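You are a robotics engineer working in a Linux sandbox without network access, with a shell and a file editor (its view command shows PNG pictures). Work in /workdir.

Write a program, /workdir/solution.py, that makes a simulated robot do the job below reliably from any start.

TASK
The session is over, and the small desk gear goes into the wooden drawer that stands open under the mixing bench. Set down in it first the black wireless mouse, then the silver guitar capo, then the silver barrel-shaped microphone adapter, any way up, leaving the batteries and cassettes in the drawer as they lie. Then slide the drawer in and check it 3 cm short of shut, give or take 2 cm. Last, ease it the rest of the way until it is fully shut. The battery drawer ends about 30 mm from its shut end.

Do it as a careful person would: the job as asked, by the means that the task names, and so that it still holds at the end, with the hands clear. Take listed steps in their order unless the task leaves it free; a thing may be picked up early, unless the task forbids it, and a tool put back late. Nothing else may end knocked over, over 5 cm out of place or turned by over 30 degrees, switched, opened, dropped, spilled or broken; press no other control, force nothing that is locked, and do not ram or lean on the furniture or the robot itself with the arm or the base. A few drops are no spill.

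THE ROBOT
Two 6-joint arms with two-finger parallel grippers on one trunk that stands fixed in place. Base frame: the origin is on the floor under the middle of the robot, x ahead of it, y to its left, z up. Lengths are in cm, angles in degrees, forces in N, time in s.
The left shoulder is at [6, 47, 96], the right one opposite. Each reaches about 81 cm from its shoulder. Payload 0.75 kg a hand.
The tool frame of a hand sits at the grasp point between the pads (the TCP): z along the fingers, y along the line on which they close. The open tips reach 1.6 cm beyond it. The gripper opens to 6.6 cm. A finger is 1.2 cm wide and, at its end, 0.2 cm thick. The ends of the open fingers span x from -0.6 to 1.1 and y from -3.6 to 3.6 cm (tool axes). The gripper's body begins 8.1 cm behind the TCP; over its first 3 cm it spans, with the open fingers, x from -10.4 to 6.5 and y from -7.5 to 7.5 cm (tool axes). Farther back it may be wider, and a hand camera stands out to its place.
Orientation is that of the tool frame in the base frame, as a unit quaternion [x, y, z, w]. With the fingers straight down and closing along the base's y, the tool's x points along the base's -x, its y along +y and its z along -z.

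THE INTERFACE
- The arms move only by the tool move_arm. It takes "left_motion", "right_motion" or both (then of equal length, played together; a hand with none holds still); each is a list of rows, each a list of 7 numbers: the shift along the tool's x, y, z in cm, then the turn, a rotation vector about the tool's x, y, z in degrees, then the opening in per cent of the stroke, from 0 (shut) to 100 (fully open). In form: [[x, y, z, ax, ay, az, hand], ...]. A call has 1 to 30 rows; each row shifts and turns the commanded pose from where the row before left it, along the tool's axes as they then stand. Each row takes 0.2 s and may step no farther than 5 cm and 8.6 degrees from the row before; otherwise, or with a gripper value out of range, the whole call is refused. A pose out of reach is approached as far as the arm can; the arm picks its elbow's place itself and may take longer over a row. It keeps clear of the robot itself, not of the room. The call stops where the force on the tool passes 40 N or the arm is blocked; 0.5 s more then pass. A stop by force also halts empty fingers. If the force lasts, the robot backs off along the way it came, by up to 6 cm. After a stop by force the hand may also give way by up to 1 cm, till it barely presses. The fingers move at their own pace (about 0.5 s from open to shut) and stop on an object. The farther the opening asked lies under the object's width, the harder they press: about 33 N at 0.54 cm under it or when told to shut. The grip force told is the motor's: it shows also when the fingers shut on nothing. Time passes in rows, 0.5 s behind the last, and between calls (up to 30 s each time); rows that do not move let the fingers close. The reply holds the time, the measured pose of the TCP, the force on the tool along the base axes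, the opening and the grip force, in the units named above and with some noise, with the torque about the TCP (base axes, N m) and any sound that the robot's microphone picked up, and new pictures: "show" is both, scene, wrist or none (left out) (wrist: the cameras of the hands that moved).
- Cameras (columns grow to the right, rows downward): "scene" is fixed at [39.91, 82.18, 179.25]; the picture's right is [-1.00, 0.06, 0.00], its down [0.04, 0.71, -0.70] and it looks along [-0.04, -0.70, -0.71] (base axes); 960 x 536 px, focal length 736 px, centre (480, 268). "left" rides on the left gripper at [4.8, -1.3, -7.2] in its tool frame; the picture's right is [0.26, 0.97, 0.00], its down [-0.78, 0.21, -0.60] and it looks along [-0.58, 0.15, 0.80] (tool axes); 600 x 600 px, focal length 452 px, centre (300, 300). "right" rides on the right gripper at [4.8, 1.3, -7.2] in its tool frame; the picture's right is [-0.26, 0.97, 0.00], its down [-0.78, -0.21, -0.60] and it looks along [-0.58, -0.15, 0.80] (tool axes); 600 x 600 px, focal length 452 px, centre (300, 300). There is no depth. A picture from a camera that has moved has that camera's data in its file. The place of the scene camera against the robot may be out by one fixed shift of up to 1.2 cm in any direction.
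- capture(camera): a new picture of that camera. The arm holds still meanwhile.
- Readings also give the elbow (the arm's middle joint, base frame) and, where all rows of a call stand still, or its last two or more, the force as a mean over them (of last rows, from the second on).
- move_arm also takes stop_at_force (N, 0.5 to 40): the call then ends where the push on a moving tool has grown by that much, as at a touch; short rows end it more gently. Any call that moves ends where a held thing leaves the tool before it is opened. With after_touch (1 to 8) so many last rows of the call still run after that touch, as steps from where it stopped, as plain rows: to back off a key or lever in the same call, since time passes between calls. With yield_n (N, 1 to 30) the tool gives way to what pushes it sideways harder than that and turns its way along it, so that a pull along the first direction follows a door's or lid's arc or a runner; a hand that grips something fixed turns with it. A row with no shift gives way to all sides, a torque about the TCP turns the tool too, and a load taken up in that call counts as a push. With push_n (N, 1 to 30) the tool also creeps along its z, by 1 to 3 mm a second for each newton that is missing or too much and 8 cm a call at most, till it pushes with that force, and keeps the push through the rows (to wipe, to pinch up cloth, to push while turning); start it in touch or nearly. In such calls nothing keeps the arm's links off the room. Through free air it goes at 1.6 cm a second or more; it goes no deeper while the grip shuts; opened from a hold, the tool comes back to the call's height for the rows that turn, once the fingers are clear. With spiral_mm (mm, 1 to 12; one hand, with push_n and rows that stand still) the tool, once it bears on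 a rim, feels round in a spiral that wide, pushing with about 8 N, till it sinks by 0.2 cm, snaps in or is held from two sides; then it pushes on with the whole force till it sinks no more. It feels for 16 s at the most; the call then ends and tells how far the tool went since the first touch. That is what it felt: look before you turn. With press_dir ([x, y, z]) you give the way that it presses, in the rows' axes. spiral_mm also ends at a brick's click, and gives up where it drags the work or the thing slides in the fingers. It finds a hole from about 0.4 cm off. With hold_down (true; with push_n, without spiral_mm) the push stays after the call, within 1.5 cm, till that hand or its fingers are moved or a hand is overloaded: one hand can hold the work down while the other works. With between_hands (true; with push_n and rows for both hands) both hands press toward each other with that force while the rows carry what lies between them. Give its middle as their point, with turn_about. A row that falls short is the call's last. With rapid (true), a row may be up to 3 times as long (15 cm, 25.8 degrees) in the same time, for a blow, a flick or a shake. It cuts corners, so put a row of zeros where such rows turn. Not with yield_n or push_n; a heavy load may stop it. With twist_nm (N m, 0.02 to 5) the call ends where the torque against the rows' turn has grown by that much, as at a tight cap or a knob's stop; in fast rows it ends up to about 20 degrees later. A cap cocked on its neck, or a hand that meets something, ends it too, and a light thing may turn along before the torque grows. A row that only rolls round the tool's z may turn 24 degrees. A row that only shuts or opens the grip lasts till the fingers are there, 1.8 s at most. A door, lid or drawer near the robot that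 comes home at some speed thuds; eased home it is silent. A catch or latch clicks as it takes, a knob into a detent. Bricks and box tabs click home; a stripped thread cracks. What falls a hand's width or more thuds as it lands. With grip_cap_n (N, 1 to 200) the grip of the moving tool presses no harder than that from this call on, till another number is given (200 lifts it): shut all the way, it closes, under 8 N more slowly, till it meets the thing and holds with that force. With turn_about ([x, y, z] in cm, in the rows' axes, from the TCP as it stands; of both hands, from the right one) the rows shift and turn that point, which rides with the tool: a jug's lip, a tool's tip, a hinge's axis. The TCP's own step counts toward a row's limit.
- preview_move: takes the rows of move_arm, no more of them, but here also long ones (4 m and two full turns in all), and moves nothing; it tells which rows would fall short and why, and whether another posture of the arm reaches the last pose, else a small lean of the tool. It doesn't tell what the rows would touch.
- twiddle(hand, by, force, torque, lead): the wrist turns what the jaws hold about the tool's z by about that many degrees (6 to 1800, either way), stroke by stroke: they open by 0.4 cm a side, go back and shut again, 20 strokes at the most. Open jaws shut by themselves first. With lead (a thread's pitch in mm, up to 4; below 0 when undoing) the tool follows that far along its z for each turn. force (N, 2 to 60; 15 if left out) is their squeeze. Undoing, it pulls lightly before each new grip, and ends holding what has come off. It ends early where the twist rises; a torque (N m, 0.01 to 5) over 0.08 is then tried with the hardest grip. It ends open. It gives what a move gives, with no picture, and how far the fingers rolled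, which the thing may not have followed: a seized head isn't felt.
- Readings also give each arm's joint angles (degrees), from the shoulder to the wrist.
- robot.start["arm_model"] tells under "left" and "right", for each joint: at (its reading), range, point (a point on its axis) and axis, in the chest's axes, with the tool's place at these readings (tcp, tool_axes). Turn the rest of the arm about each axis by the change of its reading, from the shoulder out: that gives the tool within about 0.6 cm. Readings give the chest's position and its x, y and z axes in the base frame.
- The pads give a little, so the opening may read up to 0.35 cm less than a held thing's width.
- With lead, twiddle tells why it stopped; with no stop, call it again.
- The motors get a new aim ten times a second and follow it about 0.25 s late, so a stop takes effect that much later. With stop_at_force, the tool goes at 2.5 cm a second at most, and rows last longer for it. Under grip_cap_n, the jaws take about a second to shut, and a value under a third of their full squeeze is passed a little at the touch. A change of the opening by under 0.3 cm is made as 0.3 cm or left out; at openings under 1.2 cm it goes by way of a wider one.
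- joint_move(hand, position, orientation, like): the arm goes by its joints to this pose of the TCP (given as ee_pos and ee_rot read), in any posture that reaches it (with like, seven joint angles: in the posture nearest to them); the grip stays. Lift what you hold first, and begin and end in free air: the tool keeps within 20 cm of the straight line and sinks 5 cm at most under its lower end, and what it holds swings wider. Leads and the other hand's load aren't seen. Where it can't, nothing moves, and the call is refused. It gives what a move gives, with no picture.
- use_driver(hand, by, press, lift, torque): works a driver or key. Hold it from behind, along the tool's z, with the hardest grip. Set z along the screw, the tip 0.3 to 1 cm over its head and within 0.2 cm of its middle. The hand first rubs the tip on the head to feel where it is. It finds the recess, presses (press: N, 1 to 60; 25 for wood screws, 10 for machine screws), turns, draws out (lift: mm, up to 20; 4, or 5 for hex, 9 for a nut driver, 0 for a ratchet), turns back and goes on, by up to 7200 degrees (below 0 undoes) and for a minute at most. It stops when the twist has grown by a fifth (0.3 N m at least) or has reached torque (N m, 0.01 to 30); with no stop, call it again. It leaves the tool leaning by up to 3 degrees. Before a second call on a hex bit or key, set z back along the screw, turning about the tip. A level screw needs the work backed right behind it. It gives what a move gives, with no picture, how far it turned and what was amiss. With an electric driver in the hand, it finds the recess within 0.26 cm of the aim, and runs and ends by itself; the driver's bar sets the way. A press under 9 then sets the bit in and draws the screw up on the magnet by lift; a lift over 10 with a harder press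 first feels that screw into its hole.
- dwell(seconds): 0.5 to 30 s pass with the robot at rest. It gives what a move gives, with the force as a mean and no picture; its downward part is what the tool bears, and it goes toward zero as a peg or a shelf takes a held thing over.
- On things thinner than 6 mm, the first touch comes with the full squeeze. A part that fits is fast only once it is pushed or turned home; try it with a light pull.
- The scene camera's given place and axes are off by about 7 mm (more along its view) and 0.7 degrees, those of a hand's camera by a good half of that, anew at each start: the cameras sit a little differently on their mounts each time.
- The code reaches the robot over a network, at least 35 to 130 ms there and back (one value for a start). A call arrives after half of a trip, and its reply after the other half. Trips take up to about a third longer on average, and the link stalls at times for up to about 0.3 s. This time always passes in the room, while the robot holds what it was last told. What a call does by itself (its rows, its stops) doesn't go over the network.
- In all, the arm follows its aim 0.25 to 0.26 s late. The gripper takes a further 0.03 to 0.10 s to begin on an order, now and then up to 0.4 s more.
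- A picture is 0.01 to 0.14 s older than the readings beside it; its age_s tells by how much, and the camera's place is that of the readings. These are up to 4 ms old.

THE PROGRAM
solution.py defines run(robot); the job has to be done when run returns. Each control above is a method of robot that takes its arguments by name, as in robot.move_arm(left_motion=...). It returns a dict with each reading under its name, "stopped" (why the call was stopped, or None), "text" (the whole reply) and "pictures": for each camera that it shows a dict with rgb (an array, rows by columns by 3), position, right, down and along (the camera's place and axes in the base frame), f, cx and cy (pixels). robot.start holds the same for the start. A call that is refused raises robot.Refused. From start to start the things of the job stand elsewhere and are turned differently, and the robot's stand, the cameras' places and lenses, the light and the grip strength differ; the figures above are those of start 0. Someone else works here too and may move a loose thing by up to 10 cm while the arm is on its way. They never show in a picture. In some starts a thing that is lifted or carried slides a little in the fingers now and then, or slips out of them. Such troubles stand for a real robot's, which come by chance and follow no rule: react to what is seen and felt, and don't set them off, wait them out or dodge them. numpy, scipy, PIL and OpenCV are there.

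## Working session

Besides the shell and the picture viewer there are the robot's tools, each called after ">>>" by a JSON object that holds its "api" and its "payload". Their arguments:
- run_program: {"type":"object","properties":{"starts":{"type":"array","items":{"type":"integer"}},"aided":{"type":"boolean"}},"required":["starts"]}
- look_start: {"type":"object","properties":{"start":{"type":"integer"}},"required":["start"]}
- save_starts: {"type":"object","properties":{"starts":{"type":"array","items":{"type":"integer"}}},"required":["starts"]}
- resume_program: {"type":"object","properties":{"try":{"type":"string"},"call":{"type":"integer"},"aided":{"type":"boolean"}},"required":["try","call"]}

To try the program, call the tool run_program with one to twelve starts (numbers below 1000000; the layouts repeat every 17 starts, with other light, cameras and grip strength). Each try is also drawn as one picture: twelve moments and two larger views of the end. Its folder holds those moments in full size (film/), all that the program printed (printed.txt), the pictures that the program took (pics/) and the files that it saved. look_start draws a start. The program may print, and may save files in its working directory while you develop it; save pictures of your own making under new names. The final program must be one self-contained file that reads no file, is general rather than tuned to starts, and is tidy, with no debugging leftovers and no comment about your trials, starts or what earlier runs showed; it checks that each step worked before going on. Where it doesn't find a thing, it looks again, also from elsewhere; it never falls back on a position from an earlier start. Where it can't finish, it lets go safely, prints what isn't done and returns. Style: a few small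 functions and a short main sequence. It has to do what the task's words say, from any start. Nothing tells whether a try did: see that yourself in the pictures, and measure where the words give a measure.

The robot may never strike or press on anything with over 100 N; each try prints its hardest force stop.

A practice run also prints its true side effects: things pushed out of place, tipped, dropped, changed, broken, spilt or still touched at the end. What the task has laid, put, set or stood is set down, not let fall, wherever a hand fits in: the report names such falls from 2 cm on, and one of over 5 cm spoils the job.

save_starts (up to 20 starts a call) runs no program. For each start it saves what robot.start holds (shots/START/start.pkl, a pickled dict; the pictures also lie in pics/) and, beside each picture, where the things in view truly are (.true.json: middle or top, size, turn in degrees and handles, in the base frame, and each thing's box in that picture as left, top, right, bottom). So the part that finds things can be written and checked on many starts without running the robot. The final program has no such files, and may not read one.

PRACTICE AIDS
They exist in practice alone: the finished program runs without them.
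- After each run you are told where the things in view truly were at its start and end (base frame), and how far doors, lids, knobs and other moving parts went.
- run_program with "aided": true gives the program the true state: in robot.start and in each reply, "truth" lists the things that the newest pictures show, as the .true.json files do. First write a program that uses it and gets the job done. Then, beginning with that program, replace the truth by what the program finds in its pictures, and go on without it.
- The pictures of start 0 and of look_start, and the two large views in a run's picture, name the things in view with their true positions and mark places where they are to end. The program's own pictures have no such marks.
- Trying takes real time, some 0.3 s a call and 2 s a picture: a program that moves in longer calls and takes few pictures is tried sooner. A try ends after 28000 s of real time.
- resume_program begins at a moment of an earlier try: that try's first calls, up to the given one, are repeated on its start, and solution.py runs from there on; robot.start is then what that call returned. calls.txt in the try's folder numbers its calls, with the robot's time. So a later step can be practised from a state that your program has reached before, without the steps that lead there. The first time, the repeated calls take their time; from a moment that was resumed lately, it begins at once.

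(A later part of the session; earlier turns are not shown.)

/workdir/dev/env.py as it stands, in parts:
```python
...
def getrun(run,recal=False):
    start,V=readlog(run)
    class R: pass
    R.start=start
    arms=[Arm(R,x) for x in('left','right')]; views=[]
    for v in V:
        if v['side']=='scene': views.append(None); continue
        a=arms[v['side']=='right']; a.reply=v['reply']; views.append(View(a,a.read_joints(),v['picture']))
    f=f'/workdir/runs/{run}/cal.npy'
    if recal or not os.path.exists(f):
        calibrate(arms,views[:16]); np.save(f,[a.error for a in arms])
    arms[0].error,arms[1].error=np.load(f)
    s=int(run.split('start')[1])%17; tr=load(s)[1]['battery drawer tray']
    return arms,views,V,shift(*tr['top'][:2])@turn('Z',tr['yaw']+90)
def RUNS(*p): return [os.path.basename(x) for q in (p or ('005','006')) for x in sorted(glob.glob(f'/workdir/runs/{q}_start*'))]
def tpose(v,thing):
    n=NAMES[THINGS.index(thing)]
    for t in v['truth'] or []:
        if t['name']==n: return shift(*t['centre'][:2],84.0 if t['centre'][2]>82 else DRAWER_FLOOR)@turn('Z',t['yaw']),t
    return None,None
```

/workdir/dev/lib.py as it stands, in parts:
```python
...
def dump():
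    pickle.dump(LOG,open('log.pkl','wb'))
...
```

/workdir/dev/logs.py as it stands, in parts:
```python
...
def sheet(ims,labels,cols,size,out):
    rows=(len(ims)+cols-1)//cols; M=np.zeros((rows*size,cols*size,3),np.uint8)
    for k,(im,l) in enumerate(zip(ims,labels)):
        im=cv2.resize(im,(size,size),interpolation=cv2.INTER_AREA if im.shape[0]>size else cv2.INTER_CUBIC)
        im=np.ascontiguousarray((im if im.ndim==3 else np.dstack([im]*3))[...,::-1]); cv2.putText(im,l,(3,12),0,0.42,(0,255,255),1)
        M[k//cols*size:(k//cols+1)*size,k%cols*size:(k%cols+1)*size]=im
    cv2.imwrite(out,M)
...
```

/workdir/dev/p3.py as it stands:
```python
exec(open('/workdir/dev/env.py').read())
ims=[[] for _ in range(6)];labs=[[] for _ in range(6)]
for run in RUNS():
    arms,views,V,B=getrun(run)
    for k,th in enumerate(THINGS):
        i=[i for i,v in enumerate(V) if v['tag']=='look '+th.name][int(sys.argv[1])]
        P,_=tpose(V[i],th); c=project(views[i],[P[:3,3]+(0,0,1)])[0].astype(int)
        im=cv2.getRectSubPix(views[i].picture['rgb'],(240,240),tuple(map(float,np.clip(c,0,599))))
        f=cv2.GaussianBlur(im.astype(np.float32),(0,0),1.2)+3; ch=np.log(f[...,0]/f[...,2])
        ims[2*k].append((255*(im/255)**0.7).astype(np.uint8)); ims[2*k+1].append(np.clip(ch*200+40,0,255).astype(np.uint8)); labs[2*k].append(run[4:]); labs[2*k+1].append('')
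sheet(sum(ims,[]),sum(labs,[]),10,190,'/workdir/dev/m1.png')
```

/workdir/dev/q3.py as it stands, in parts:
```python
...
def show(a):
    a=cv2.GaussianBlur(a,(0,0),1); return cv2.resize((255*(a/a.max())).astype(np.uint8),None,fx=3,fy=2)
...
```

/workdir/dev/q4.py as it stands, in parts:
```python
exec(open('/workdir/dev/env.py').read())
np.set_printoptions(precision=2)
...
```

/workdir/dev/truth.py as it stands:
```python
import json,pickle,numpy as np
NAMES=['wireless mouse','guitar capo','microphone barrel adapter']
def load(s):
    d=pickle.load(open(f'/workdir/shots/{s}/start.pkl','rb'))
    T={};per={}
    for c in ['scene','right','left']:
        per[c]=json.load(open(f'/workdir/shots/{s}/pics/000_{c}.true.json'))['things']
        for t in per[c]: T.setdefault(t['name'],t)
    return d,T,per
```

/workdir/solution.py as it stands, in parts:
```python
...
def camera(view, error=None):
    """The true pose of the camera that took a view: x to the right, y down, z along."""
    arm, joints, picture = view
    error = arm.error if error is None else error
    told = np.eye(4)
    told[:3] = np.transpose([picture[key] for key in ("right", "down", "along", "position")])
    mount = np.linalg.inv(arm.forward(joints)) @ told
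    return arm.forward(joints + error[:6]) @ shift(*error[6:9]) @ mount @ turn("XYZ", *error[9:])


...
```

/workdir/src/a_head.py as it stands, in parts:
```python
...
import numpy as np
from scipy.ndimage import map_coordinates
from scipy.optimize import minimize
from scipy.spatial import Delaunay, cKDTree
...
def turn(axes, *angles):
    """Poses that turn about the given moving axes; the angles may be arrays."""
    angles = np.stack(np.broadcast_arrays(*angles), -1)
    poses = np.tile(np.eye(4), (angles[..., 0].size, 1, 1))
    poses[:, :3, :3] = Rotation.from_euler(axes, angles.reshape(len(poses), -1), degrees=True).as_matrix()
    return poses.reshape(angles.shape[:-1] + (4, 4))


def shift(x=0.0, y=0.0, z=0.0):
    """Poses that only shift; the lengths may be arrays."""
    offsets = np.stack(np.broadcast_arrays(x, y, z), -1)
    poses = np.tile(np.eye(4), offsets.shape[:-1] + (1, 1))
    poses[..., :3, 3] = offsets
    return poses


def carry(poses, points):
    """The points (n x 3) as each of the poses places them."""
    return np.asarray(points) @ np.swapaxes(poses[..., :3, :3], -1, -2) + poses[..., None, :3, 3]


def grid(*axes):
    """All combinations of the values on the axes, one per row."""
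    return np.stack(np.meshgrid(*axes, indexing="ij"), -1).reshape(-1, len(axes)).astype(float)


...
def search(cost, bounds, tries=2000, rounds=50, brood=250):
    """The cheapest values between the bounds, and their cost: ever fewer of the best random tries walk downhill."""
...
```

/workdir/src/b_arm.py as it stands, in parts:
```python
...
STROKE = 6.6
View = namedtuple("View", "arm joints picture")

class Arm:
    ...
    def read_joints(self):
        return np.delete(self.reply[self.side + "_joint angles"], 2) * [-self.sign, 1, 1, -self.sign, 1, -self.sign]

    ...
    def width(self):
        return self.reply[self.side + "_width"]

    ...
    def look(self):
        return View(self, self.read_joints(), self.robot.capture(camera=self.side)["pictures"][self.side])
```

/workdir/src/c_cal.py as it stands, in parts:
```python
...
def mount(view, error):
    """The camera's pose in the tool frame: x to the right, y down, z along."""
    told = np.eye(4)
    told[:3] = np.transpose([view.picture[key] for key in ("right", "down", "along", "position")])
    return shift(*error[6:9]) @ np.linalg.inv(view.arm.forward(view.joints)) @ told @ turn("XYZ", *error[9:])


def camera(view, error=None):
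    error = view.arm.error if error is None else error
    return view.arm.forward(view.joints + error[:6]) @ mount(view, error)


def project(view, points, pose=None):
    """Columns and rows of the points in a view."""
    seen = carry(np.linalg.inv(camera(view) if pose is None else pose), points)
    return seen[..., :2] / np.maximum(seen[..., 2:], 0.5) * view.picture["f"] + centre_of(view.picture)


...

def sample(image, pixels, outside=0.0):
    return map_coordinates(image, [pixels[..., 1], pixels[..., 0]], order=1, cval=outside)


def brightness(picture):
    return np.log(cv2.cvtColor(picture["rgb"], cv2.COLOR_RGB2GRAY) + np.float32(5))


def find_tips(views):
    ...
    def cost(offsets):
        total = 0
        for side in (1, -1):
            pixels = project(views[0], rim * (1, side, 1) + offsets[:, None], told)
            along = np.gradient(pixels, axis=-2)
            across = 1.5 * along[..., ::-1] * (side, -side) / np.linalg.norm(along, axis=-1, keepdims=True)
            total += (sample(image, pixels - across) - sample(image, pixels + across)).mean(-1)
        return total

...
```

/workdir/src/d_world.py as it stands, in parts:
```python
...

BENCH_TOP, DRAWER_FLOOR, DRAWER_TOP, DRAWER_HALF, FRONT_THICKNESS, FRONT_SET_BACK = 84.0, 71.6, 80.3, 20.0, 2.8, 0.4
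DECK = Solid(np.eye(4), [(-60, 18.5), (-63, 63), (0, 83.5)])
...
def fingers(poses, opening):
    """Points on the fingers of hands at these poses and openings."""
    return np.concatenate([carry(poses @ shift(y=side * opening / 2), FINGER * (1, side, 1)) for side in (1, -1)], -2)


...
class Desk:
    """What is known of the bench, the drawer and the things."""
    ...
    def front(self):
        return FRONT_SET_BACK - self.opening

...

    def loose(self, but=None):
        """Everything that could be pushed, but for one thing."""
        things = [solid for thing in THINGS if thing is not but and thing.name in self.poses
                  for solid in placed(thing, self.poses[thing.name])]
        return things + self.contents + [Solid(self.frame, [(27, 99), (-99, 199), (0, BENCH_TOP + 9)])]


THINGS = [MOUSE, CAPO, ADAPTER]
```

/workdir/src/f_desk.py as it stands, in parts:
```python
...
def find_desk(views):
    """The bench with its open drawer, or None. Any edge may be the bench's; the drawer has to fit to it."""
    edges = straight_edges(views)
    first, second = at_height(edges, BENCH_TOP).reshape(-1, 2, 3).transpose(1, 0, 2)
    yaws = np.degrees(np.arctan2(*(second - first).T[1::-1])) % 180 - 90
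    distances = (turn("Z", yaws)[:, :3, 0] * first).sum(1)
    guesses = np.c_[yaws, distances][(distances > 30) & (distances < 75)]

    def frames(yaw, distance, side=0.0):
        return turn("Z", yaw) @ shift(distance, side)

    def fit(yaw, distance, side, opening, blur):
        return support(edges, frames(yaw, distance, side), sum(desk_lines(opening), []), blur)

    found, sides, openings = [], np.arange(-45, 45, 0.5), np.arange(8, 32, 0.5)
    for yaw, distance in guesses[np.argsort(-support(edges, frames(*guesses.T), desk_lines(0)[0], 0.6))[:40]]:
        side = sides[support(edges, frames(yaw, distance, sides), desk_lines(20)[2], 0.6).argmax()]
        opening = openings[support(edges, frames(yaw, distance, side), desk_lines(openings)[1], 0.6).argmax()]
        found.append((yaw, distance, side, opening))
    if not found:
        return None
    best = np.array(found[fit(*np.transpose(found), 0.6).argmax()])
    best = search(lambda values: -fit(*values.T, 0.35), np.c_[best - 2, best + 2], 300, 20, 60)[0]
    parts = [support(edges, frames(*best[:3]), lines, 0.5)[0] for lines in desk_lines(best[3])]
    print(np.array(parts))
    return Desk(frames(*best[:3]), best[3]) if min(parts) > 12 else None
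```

```bash
cd /workdir && sed -i 's/84.0, 71.6, 80.3, 20.0, 2.8, 0.4/84.0, 71.6, 80.3, 20.0, 2.8, 0.8/' src/d_world.py && python - <<'E'
s=open('src/b_arm.py').read()
s=s.replace('View = namedtuple("View", "arm joints picture")','View = namedtuple("View", "arm joints width picture")')
s=s.replace('return View(self, self.read_joints(), self.robot','return View(self, self.read_joints(), self.width(), self.robot')
open('src/b_arm.py','w').write(s)
s=open('src/c_cal.py').read()
s=s.replace('''    arm, joints, picture = view
''','')
open('src/c_cal.py','w').write(s)
s=open('dev/env.py').read()
s=s.replace("View(a,a.read_joints(),v['picture'])","View(a,a.read_joints(),a.width(),v['picture'])")
open('dev/env.py','w').write(s)
s=open('src/d_world.py').read()
s=s.replace('''    def loose(self, but=None):''','''    def in_sight(self, eye, points):
        """Which of the points show from the eye: those below the bench's top only through the drawer's mouth."""
        (eye,), points = carry(np.linalg.inv(self.frame), [eye]), carry(np.linalg.inv(self.frame), points)
        rim, top = (points + (eye - points) * (z - points[..., 2:]) / (eye[2] - points[..., 2:]) for z in (DRAWER_TOP, BENCH_TOP))
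        through = (rim[..., 0] > self.front() + FRONT_THICKNESS) & (np.abs(rim[..., 1]) < DRAWER_HALF)
        return (points[..., 2] > DRAWER_TOP) | through & (np.maximum(rim, top)[..., 0] < -0.3)

    def loose(self, but=None):''')
open('src/d_world.py','w').write(s)
E
cat >> src/f_desk.py <<'E'


def layers(view, blur=1.0):
    """The logarithms of a view's red, green and blue, without a value where its own fingers show."""
    image = np.log(cv2.GaussianBlur(view.picture["rgb"].astype(np.float32), (0, 0), blur) + 4)
    eye = mount(view, view.arm.error)
    for finger in fingers(np.eye(4), view.width).reshape(2, -1, 3):
        rim = cv2.convexHull(project(view, finger, eye).astype(np.int32))
        cv2.fillConvexPoly(image, rim, (np.nan,) * 3)
        cv2.polylines(image, [rim], True, (np.nan,) * 3, 8)
    return np.moveaxis(image, -1, 0)
E
cat > dev/q5.py <<'E'
exec(open('/workdir/dev/env.py').read())
import warnings; warnings.simplefilter('ignore')
rows=[]
def desk_of(run,views):
    f=f'/workdir/runs/{run}/desk.pkl'
    if not os.path.exists(f):
        d=find_desk(views[:16]); pickle.dump((d.frame,d.opening),open(f,'wb'))
    return Desk(*pickle.load(open(f,'rb')))
for run in RUNS():
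    arms,views,V,B=getrun(run); d=desk_of(run,views)
    us,vs=np.arange(-19,1,0.15),np.arange(-21,21,0.15)
    P=carry(d.frame,grid(us,vs,[72.3])); S=[]
    for v in views[:16]:
        px=project(v,P); s=np.array([sample(l,px,np.nan) for l in layers(v)]); s[:,~d.in_sight(camera(v)[:3,3],P)]=np.nan
        S.append(s.reshape(3,len(us),len(vs)))
    S=np.array(S); med=np.nanmedian(S,0)
    rgb=np.nan_to_num(np.exp(med).transpose(1,2,0)); 
    c1,c2=S[:,0]-S[:,1],S[:,1]-S[:,2]
    def rng(c): 
        k=np.ones((7,7),np.uint8); return np.array([np.where(np.isnan(x),np.nan,cv2.dilate(np.nan_to_num(x,nan=-9),k)-cv2.erode(np.nan_to_num(x,nan=9),k)) for x in c])
    e=np.nanmedian(np.hypot(rng(c1),rng(c2)),0); l=np.nanmedian(rng(S[:,1]),0); n=(~np.isnan(c1)).sum(0)
    g=lambda a:np.dstack([np.clip(np.nan_to_num(a),0,255)]*3)
    rows.append(np.hstack([np.clip(rgb,0,255),g(e*300),g(l*150),g(n*30)])[::-1].astype(np.uint8))
cv2.imwrite('dev/m1.png',np.vstack(rows)[...,::-1])
ims=[np.nan_to_num(np.exp(layers(v)).transpose(1,2,0),nan=255).clip(0,255).astype(np.uint8) for v in views[:32] if v][10:22]
sheet(ims,['']*12,4,300,'dev/m2.png')
E
python dev/q5.py
```

```text
[272.8 218.9 102. ]
[208.7 187.5 101.7]
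[231.7 229.5  86.7]
[266.6 211.4  98. ]
[262.  193.1 105.7]
[191.9 172.3  88.9]
[219.3 133.5 103.1]
[246.6 169.4  92. ]
[256.  154.5 126. ]
[131.9 157.9 103. ]
```

View /workdir/dev/m1.png

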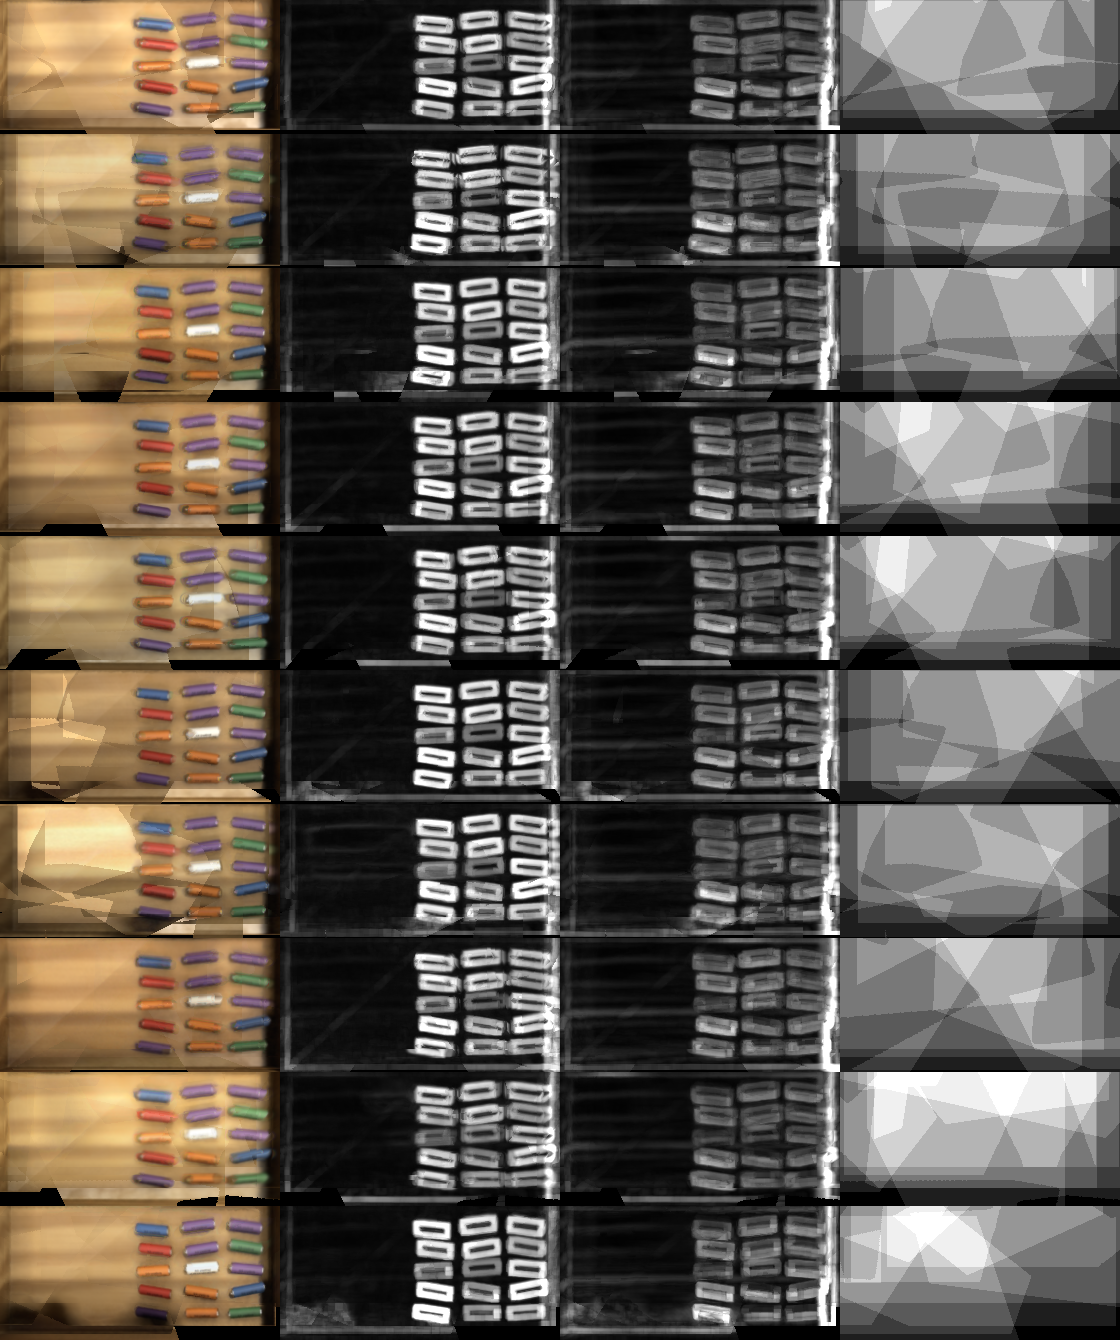

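View /workdir/dev/m2.png

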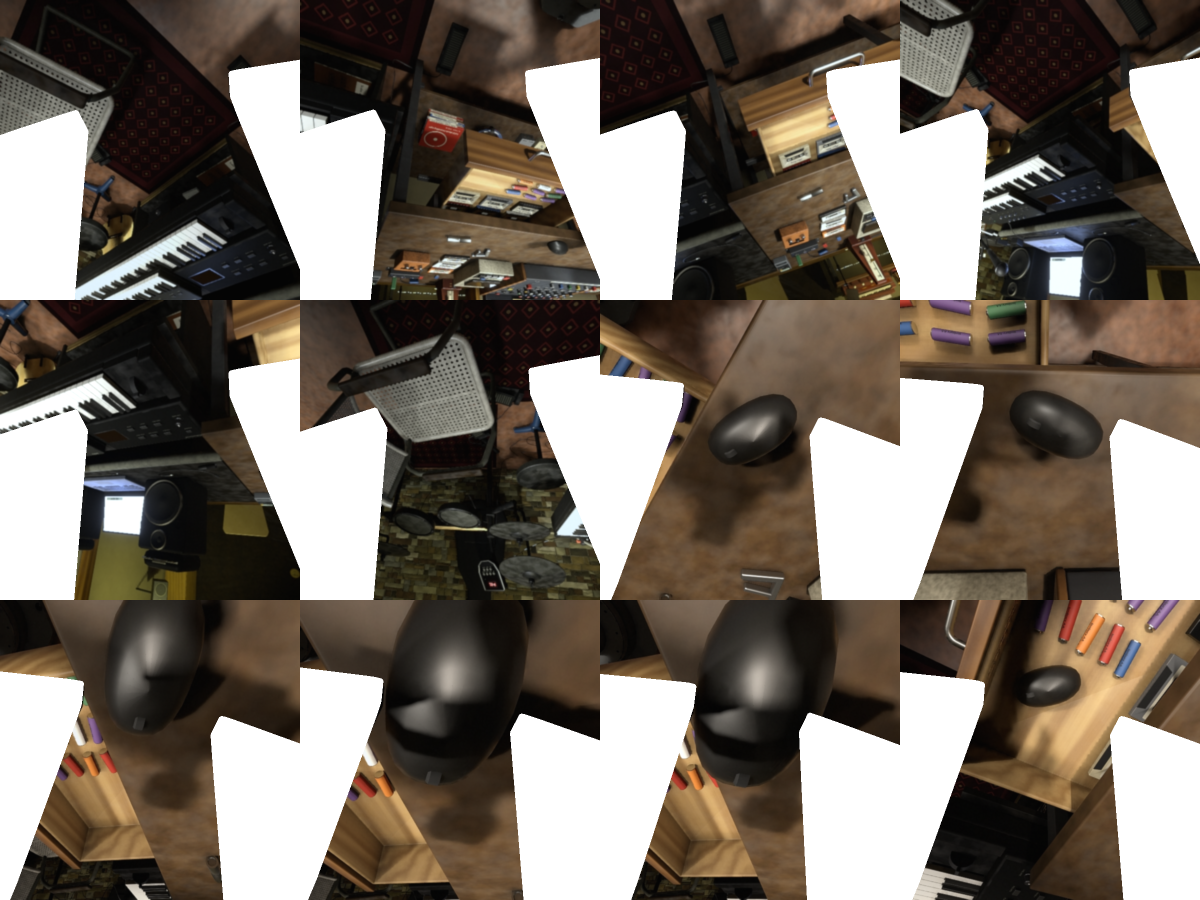

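```bash
cd /workdir && python dev/p3.py 0 && cp dev/m1.png dev/m3.png && cat > dev/q6.py <<'E'
exec(open('/workdir/dev/env.py').read())
ims=[];labs=[]
for run in RUNS():
    arms,views,V,B=getrun(run)
    for k,th in enumerate(THINGS):
        for i,v in enumerate(V):
            if v['tag']=='look hover '+th.name:
                ims.append((255*(views[i].picture['rgb']/255)**0.7).astype(np.uint8)); labs.append(run[4:]); break
sheet(ims,labs,6,290,'/workdir/dev/m2.png')
E
python dev/q6.py
```

```text
(no output)
```

View /workdir/dev/m3.png

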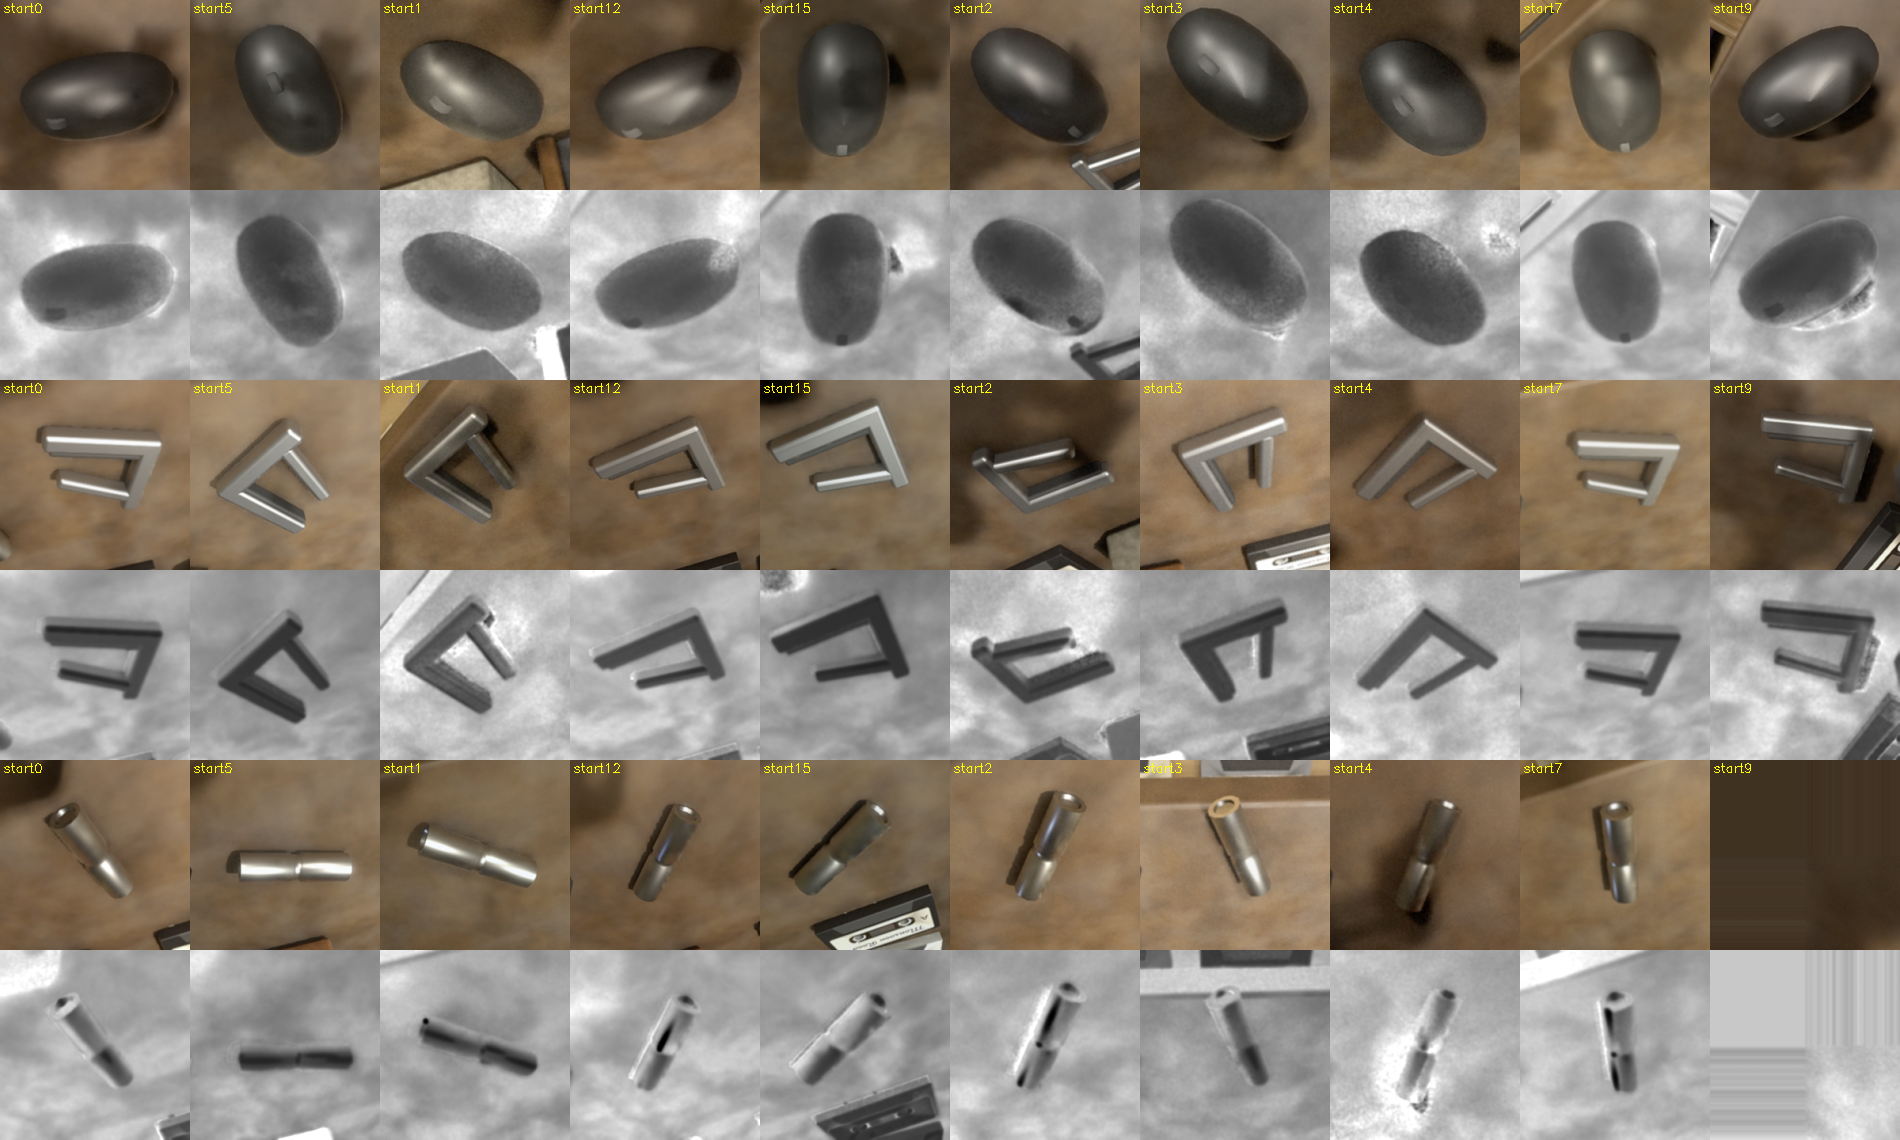

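View /workdir/dev/m2.png

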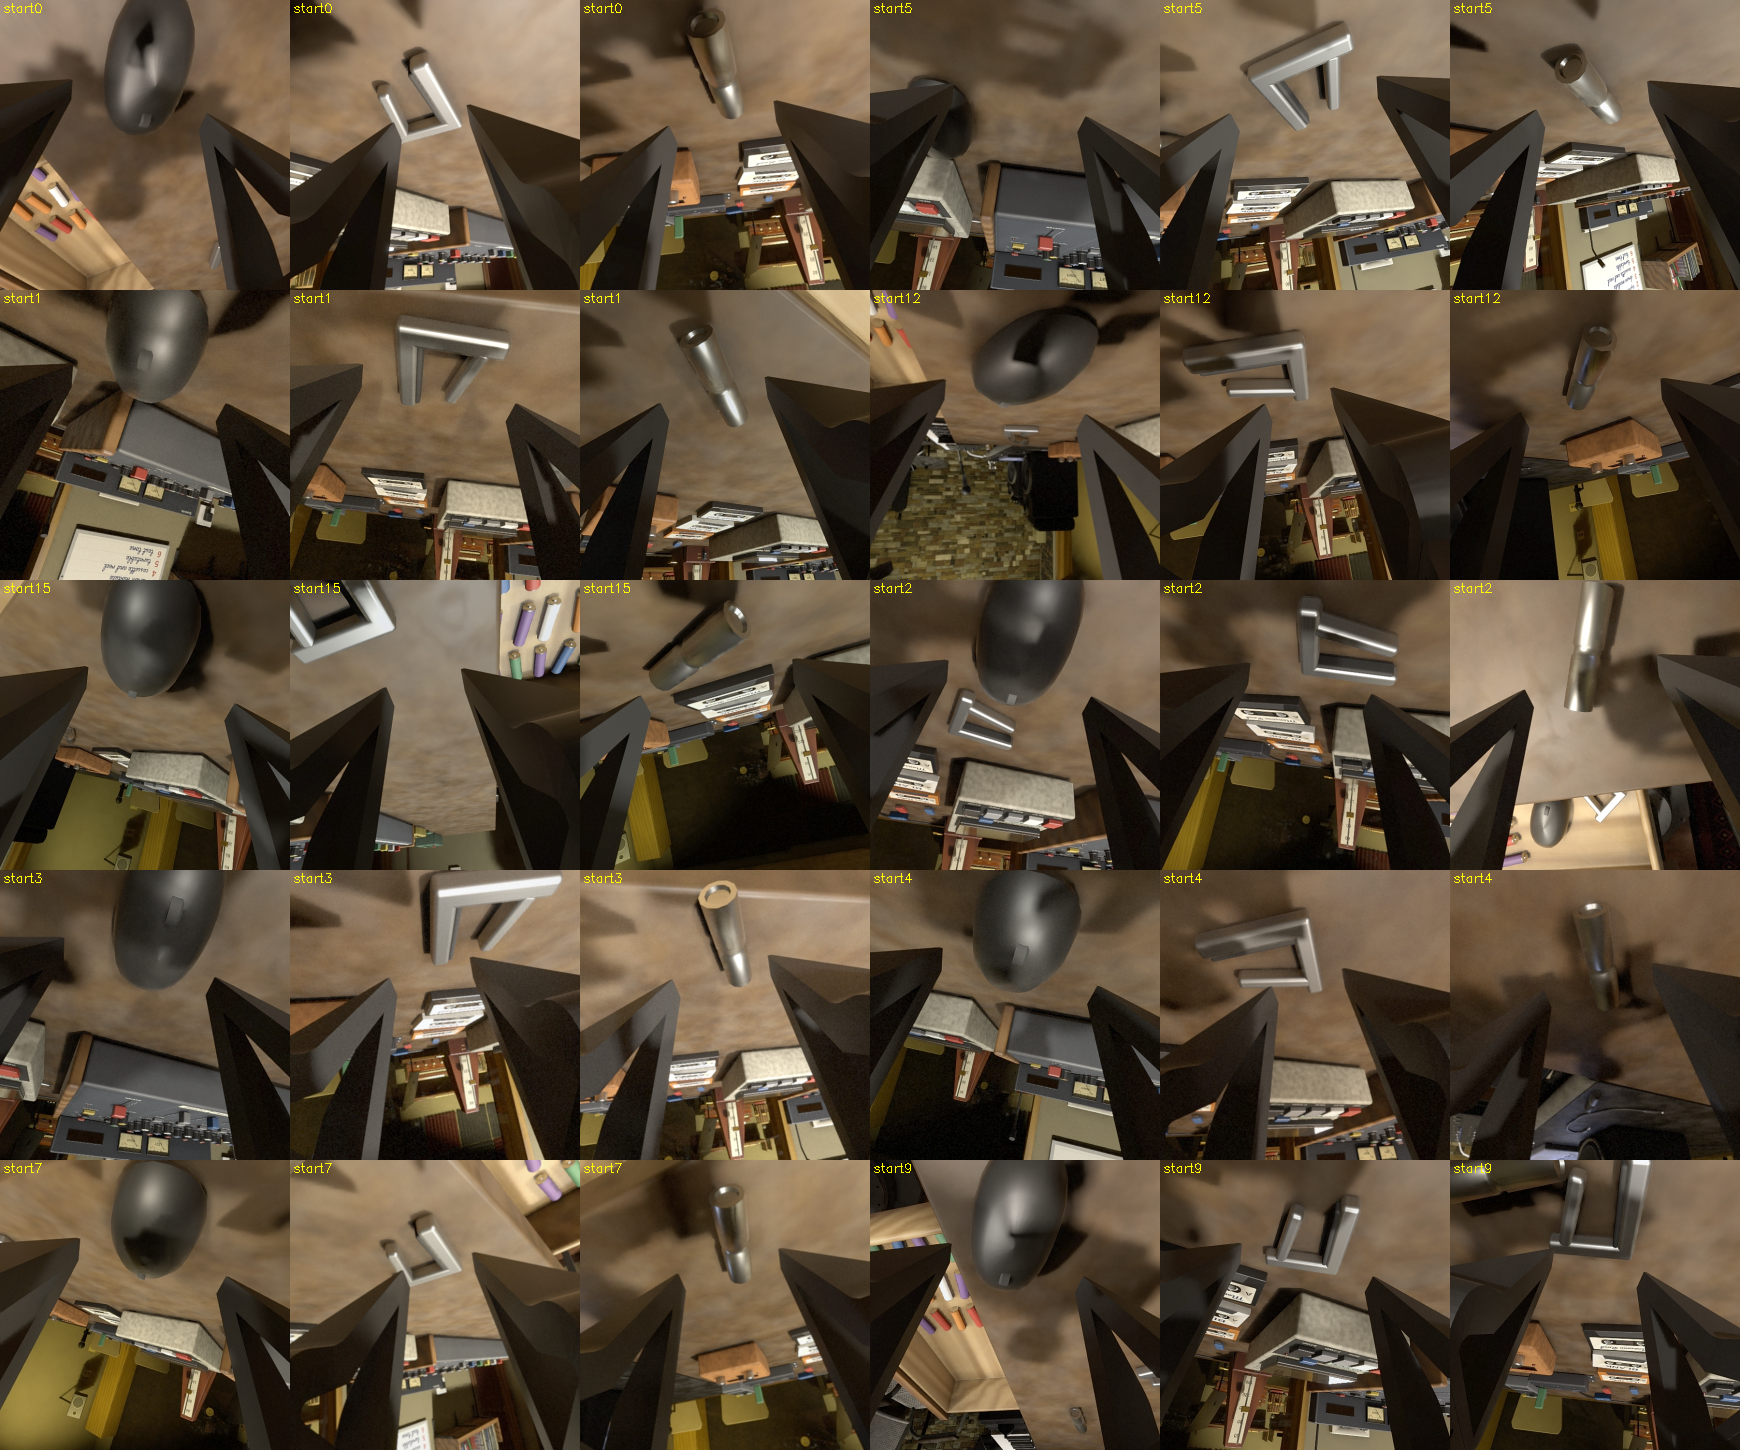

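```bash
cd /workdir && python - <<'E'
s=open('src/c_cal.py').read()
old=s[s.index('def sample('):s.index('def brightness')]
s=s.replace(old,'''def sample(image, pixels):
    """The image's values at a table of pixels; there are none outside it."""
    return cv2.remap(image, pixels.astype(np.float32), None, cv2.INTER_LINEAR, borderValue=(np.nan,) * 3)


''')
s=s.replace("total += (sample(image, pixels - across) - sample(image, pixels + across)).mean(-1)","total += np.nan_to_num(sample(image, pixels - across) - sample(image, pixels + across)).mean(-1)")
open('src/c_cal.py','w').write(s)
s=open('src/a_head.py').read()
s=s.replace("from scipy.ndimage import map_coordinates\n","")
open('src/a_head.py','w').write(s)
s=open('src/f_desk.py').read()
s=s.replace("    print(np.array(parts))\n","")
s=s.replace("    return np.moveaxis(image, -1, 0)\n","    return image\n")
open('src/f_desk.py','w').write(s)
s=open('dev/env.py').read()
s+='''
def desk_of(run,views):
    f=f'/workdir/runs/{run}/desk.pkl'
    if not os.path.exists(f):
        d=find_desk(views[:16]); pickle.dump((d.frame,d.opening),open(f,'wb'))
    return Desk(*pickle.load(open(f,'rb')))
import warnings; warnings.simplefilter('ignore')
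'''
open('dev/env.py','w').write(s)
E
cat > dev/q7.py <<'E'
exec(open('/workdir/dev/env.py').read())
np.set_printoptions(precision=2)
def ring(corners,counts=None):
    c=np.array(corners,float); out=[]
    for k,(a,b) in enumerate(zip(c,np.roll(c,-1,0))):
        d=b[:2]-a[:2]; n=counts[k]
        m=np.array([d[1],-d[0]])/np.hypot(*d)
        out+=[(*(a[:2]+d*(i+.5)/n),*m,a[2]) for i in range(n)]
    return np.array(out)
def contour(R,zc,rz,poses,eye):
    e=carry(np.linalg.inv(poses),[eye])  # H,1,3
    m=np.c_[R[:,2:4],0*R[:,0]]; rho=R[:,4:]; mid=np.c_[R[:,:2],0*R[:,0]+zc]-rho*m
    d=e-mid; up=-(d*m).sum(-1,keepdims=True); out=d[...,2:]
    n=(out*m+up*(0,0,1)); n/=np.linalg.norm(n,axis=-1,keepdims=True)
    p=mid+(rho**2*out*m+rz**2*up*(0,0,1))/np.hypot(rho*out,rz*up)
    return p,n
def mouse(s):
    a,b,p,k,rho,zc,rz=s; t=np.linspace(0,2*np.pi,48,endpoint=False); f=lambda c:np.sign(c)*np.abs(c)**p
    return ring(np.c_[a*f(np.cos(t))*(1+k*np.sin(t)),b*f(np.sin(t)),0*t+rho],[1]*48),zc,rz
def capo(s):
    x0,x1,x2,y0,y1,y2,a,b,c,d,e,rho,rz=s
    return ring([(x0,y0,rho),(x0,y1,rho),(x1,y1,rho),(x1,y2,rho),(x2,y2,rho),(x2,a,rho),(b,c,rho),(b-.2,d,rho),(x2,e,rho),(x2,y0,rho)],[12,14,3,11,6,9,2,9,1,2]),0.6,rz
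def adapter(s):
    l,r1,r2,rz,e=s
    return ring([(-l,-r1,r1),(0,-r1,r2),(0.01,-r2,r2),(l,-r2,e),(l,r2,r2),(0.01,r2,r1),(0,r1,r1),(-l,r1,e)],[9,0,9,4,9,0,9,4]),0.9,rz
SH={'mouse':(mouse,[2.8,4.5,0.9,0,2.4,1.3,1.6]),'capo':(capo,[3.35,-3.35,2.3,-3,3,1.7,-1.39,-2.13,-.31,-1.18,-2.31,.3,.6]),'adapter':(adapter,[3.5,.9,.9,.9,.2])}
def score(o,model,poses,dl):
    v,im,cam=o[:3]; p,n=contour(*model,poses,cam[:3,3])
    T=np.linalg.inv(poses)@cam
    d=sample(im,project(v,p+dl*n,T))-sample(im,project(v,p-dl*n,T))
    s=np.tanh(d[...,0]/0.2)*0.5+np.tanh(np.abs(d[...,1])/0.3)*0.5
    return np.nan_to_num(s-0.15).mean(-1)
if __name__=='__main__':
  th=[t for t in THINGS if t.name==sys.argv[1]][0]; make,s=SH[th.name]; s=np.array(s,float)
  G=[]
  for run in RUNS():
    arms,views,V,B=getrun(run); grp={}
    for v,w in zip(views,V):
        if w['tag'] in('look '+th.name,'look hover '+th.name):
            P,t=tpose(w,th)
            if P is None or P[2,3]<80: continue
            L=layers(v); grp.setdefault((v.arm.side,tuple(P[:2,3])),[P,[]])[1].append((v,np.dstack([L[...,0]-L[...,2],L[...,1]]),camera(v)))
    G+=[g for g in grp.values() if len(g[1])>=3]
  pose=lambda P,x:shift(*x.T[:3])@P@turn('Z',x.T[3])
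  for it in range(3):
    m=make(s); X=[search(lambda x:-sum(score(o,m,pose(P,x),0.15 if it==0 else 0.08) for o in O)/len(O),[(-1.3,1.3)]*2+[(-.8,.8),(-5,5)],1500,25,150) for P,O in G]
    print(np.mean([c for x,c in X]),np.mean([x for x,c in X],0),np.std([x for x,c in X],0))
    def f(s):
        m=make(s); return -np.mean([score(o,m,pose(P,x[None]),0.1) for (P,O),(x,c) in zip(G,X) for o in O])
    s=minimize(f,s,method='Nelder-Mead',options=dict(maxfev=500,initial_simplex=s+np.r_[np.zeros((1,len(s))),0.1*np.eye(len(s))])).x; print(s)
  ims=[];labs=[]
  for (P,O),(x,c) in zip(G,X):
    print(x,round(c,2))
    for o in O[1:3]:
        Q=pose(P,x[None]); p,n=contour(*make(s),Q,o[2][:3,3]); px=project(o[0],p,np.linalg.inv(Q)@o[2])[0]
        im=(255*(o[0].picture['rgb']/255)**0.7).astype(np.uint8)
        for q in px: cv2.circle(im,tuple(q.round().astype(int)),1,(255,0,0),-1)
        w=int(np.ptp(px,axis=0).max()*1.25); ims.append(cv2.getRectSubPix(im,(w,w),tuple(map(float,np.clip((px.max(0)+px.min(0))/2,0,599))))); labs.append('%.2f'%score(o,make(s),Q,0.1)[0])
  sheet(ims[:16],labs[:16],8,220,f'/workdir/dev/m_{th.name}.png')
E
(python dev/q7.py mouse > dev/o1.txt; python dev/q7.py adapter > dev/o3.txt) & python dev/q7.py capo > dev/o2.txt; wait; cat dev/o[123].txt; python -c "
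import cv2,numpy as np
cv2.imwrite('dev/m1.png',np.vstack([cv2.imread(f'dev/m_{n}.png') for n in('mouse','capo','adapter')]))"
```

```text
-0.48448732 [-0.14 -0.01 -0.13 -0.92] [0.35 0.38 0.33 2.97]
[ 2.66  4.56  0.85 -0.01  2.42  1.27  1.72]
-0.37539166 [-0.23 -0.02 -0.1  -0.58] [0.36 0.35 0.32 2.24]
[ 2.62  4.56  0.82 -0.02  2.43  1.25  1.78]
-0.39140448 [-0.22 -0.02 -0.1  -0.39] [0.37 0.34 0.3  2.15]
[ 2.6   4.57  0.82 -0.04  2.33  1.25  1.77]
[ 0.07 -0.08 -0.09 -4.38] -0.31
[-0.19  0.45  0.52 -0.26] -0.37
[-0.19  0.4   0.47  0.54] -0.5
[-0.16 -0.12 -0.19 -2.82] -0.4
[-0.21 -0.17 -0.19 -2.03] -0.42
[-0.17 -0.13 -0.19 -3.14] -0.38
[-0.16 -0.17 -0.24 -2.31] -0.4
[ 0.27 -0.12 -0.5   0.05] -0.36
[ 0.36 -0.27 -0.36 -1.71] -0.39
[-0.51 -0.74 -0.14 -1.08] -0.36
[-1.21 -0.55  0.17  1.95] -0.36
[-0.14  0.08 -0.42  1.44] -0.37
[-0.76  0.74 -0.26  1.84] -0.38
[ 0.02 -0.09  0.31 -0.53] -0.45
[-0.1   0.23  0.11 -0.28] -0.47
[ 0.23 -0.09 -0.25  0.22] -0.44
[-0.4   0.18 -0.02  5.  ] -0.4
[-0.63  0.09 -0.59  0.57] -0.27
-0.52558315 [ 0.01  0.21 -0.07  0.26] [0.42 0.38 0.38 0.77]
[ 3.36 -3.29  2.25 -3.01  2.92  1.74 -1.35 -2.13 -0.31 -1.04 -2.19  0.26  0.6 ]
-0.43213627 [-0.03  0.16 -0.05  0.28] [0.46 0.37 0.37 0.59]
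[ 3.35 -3.26  2.24 -2.98  2.89  1.75 -1.37 -2.09 -0.32 -1.06 -2.18  0.27  0.61]
-0.4379136 [-0.09  0.15  0.01  0.22] [0.49 0.35 0.34 0.55]
[ 3.34 -3.24  2.23 -2.97  2.85  1.76 -1.37 -2.06 -0.34 -1.08 -2.17  0.26  0.61]
[ 0.53  0.16 -0.22 -0.22] -0.4
[0.39 0.25 0.8  1.03] -0.47
[ 0.16 -0.15 -0.04 -0.75] -0.48
[ 0.18 -0.11 -0.07 -0.14] -0.48
[ 0.13 -0.17 -0.04  0.43] -0.5
[ 0.2  -0.26 -0.03 -0.41] -0.44
[-0.68 -0.64  0.23 -0.28] -0.37
[-0.19  0.1  -0.09  0.52] -0.5
[-0.12  0.75 -0.02  1.05] -0.43
[ 0.27  0.06  0.8  -0.2 ] -0.43
[ 0.69  0.38 -0.24 -0.18] -0.39
[-0.73  0.47 -0.29  0.9 ] -0.46
[-0.81  0.35 -0.15  0.67] -0.38
[-0.65  0.48 -0.29  0.45] -0.43
[-0.69  0.51 -0.23  0.37] -0.4
-0.40368584 [0.02 0.17 0.07 0.22] [0.58 0.48 0.46 2.17]
[3.47 0.86 0.86 0.87 0.13]
-0.34827757 [ 0.11  0.19 -0.04 -0.21] [0.52 0.5  0.44 1.05]
[3.51 0.83 0.84 0.85 0.12]
-0.36175302 [ 0.09  0.16 -0.01 -0.13] [0.49 0.49 0.46 0.83]
[3.51 0.81 0.83 0.83 0.11]
[ 0.03 -0.11  0.16  0.05] -0.28
[ 0.61  0.48  0.75 -2.15] -0.3
[ 0.99  0.08 -0.56  0.97] -0.3
[ 0.09 -0.22  0.04 -0.73] -0.46
[-0.96 -0.81  0.28 -0.72] -0.49
[-0.14  0.1  -0.06  0.21] -0.42
[-0.34  0.34  0.16 -0.2 ] -0.37
[-0.07  0.08  0.64  0.33] -0.34
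[ 0.45  0.22 -0.18 -0.1 ] -0.49
[ 0.37  1.3  -0.5  -0.03] -0.15
[-0.03  0.26 -0.8   0.93] -0.39
```

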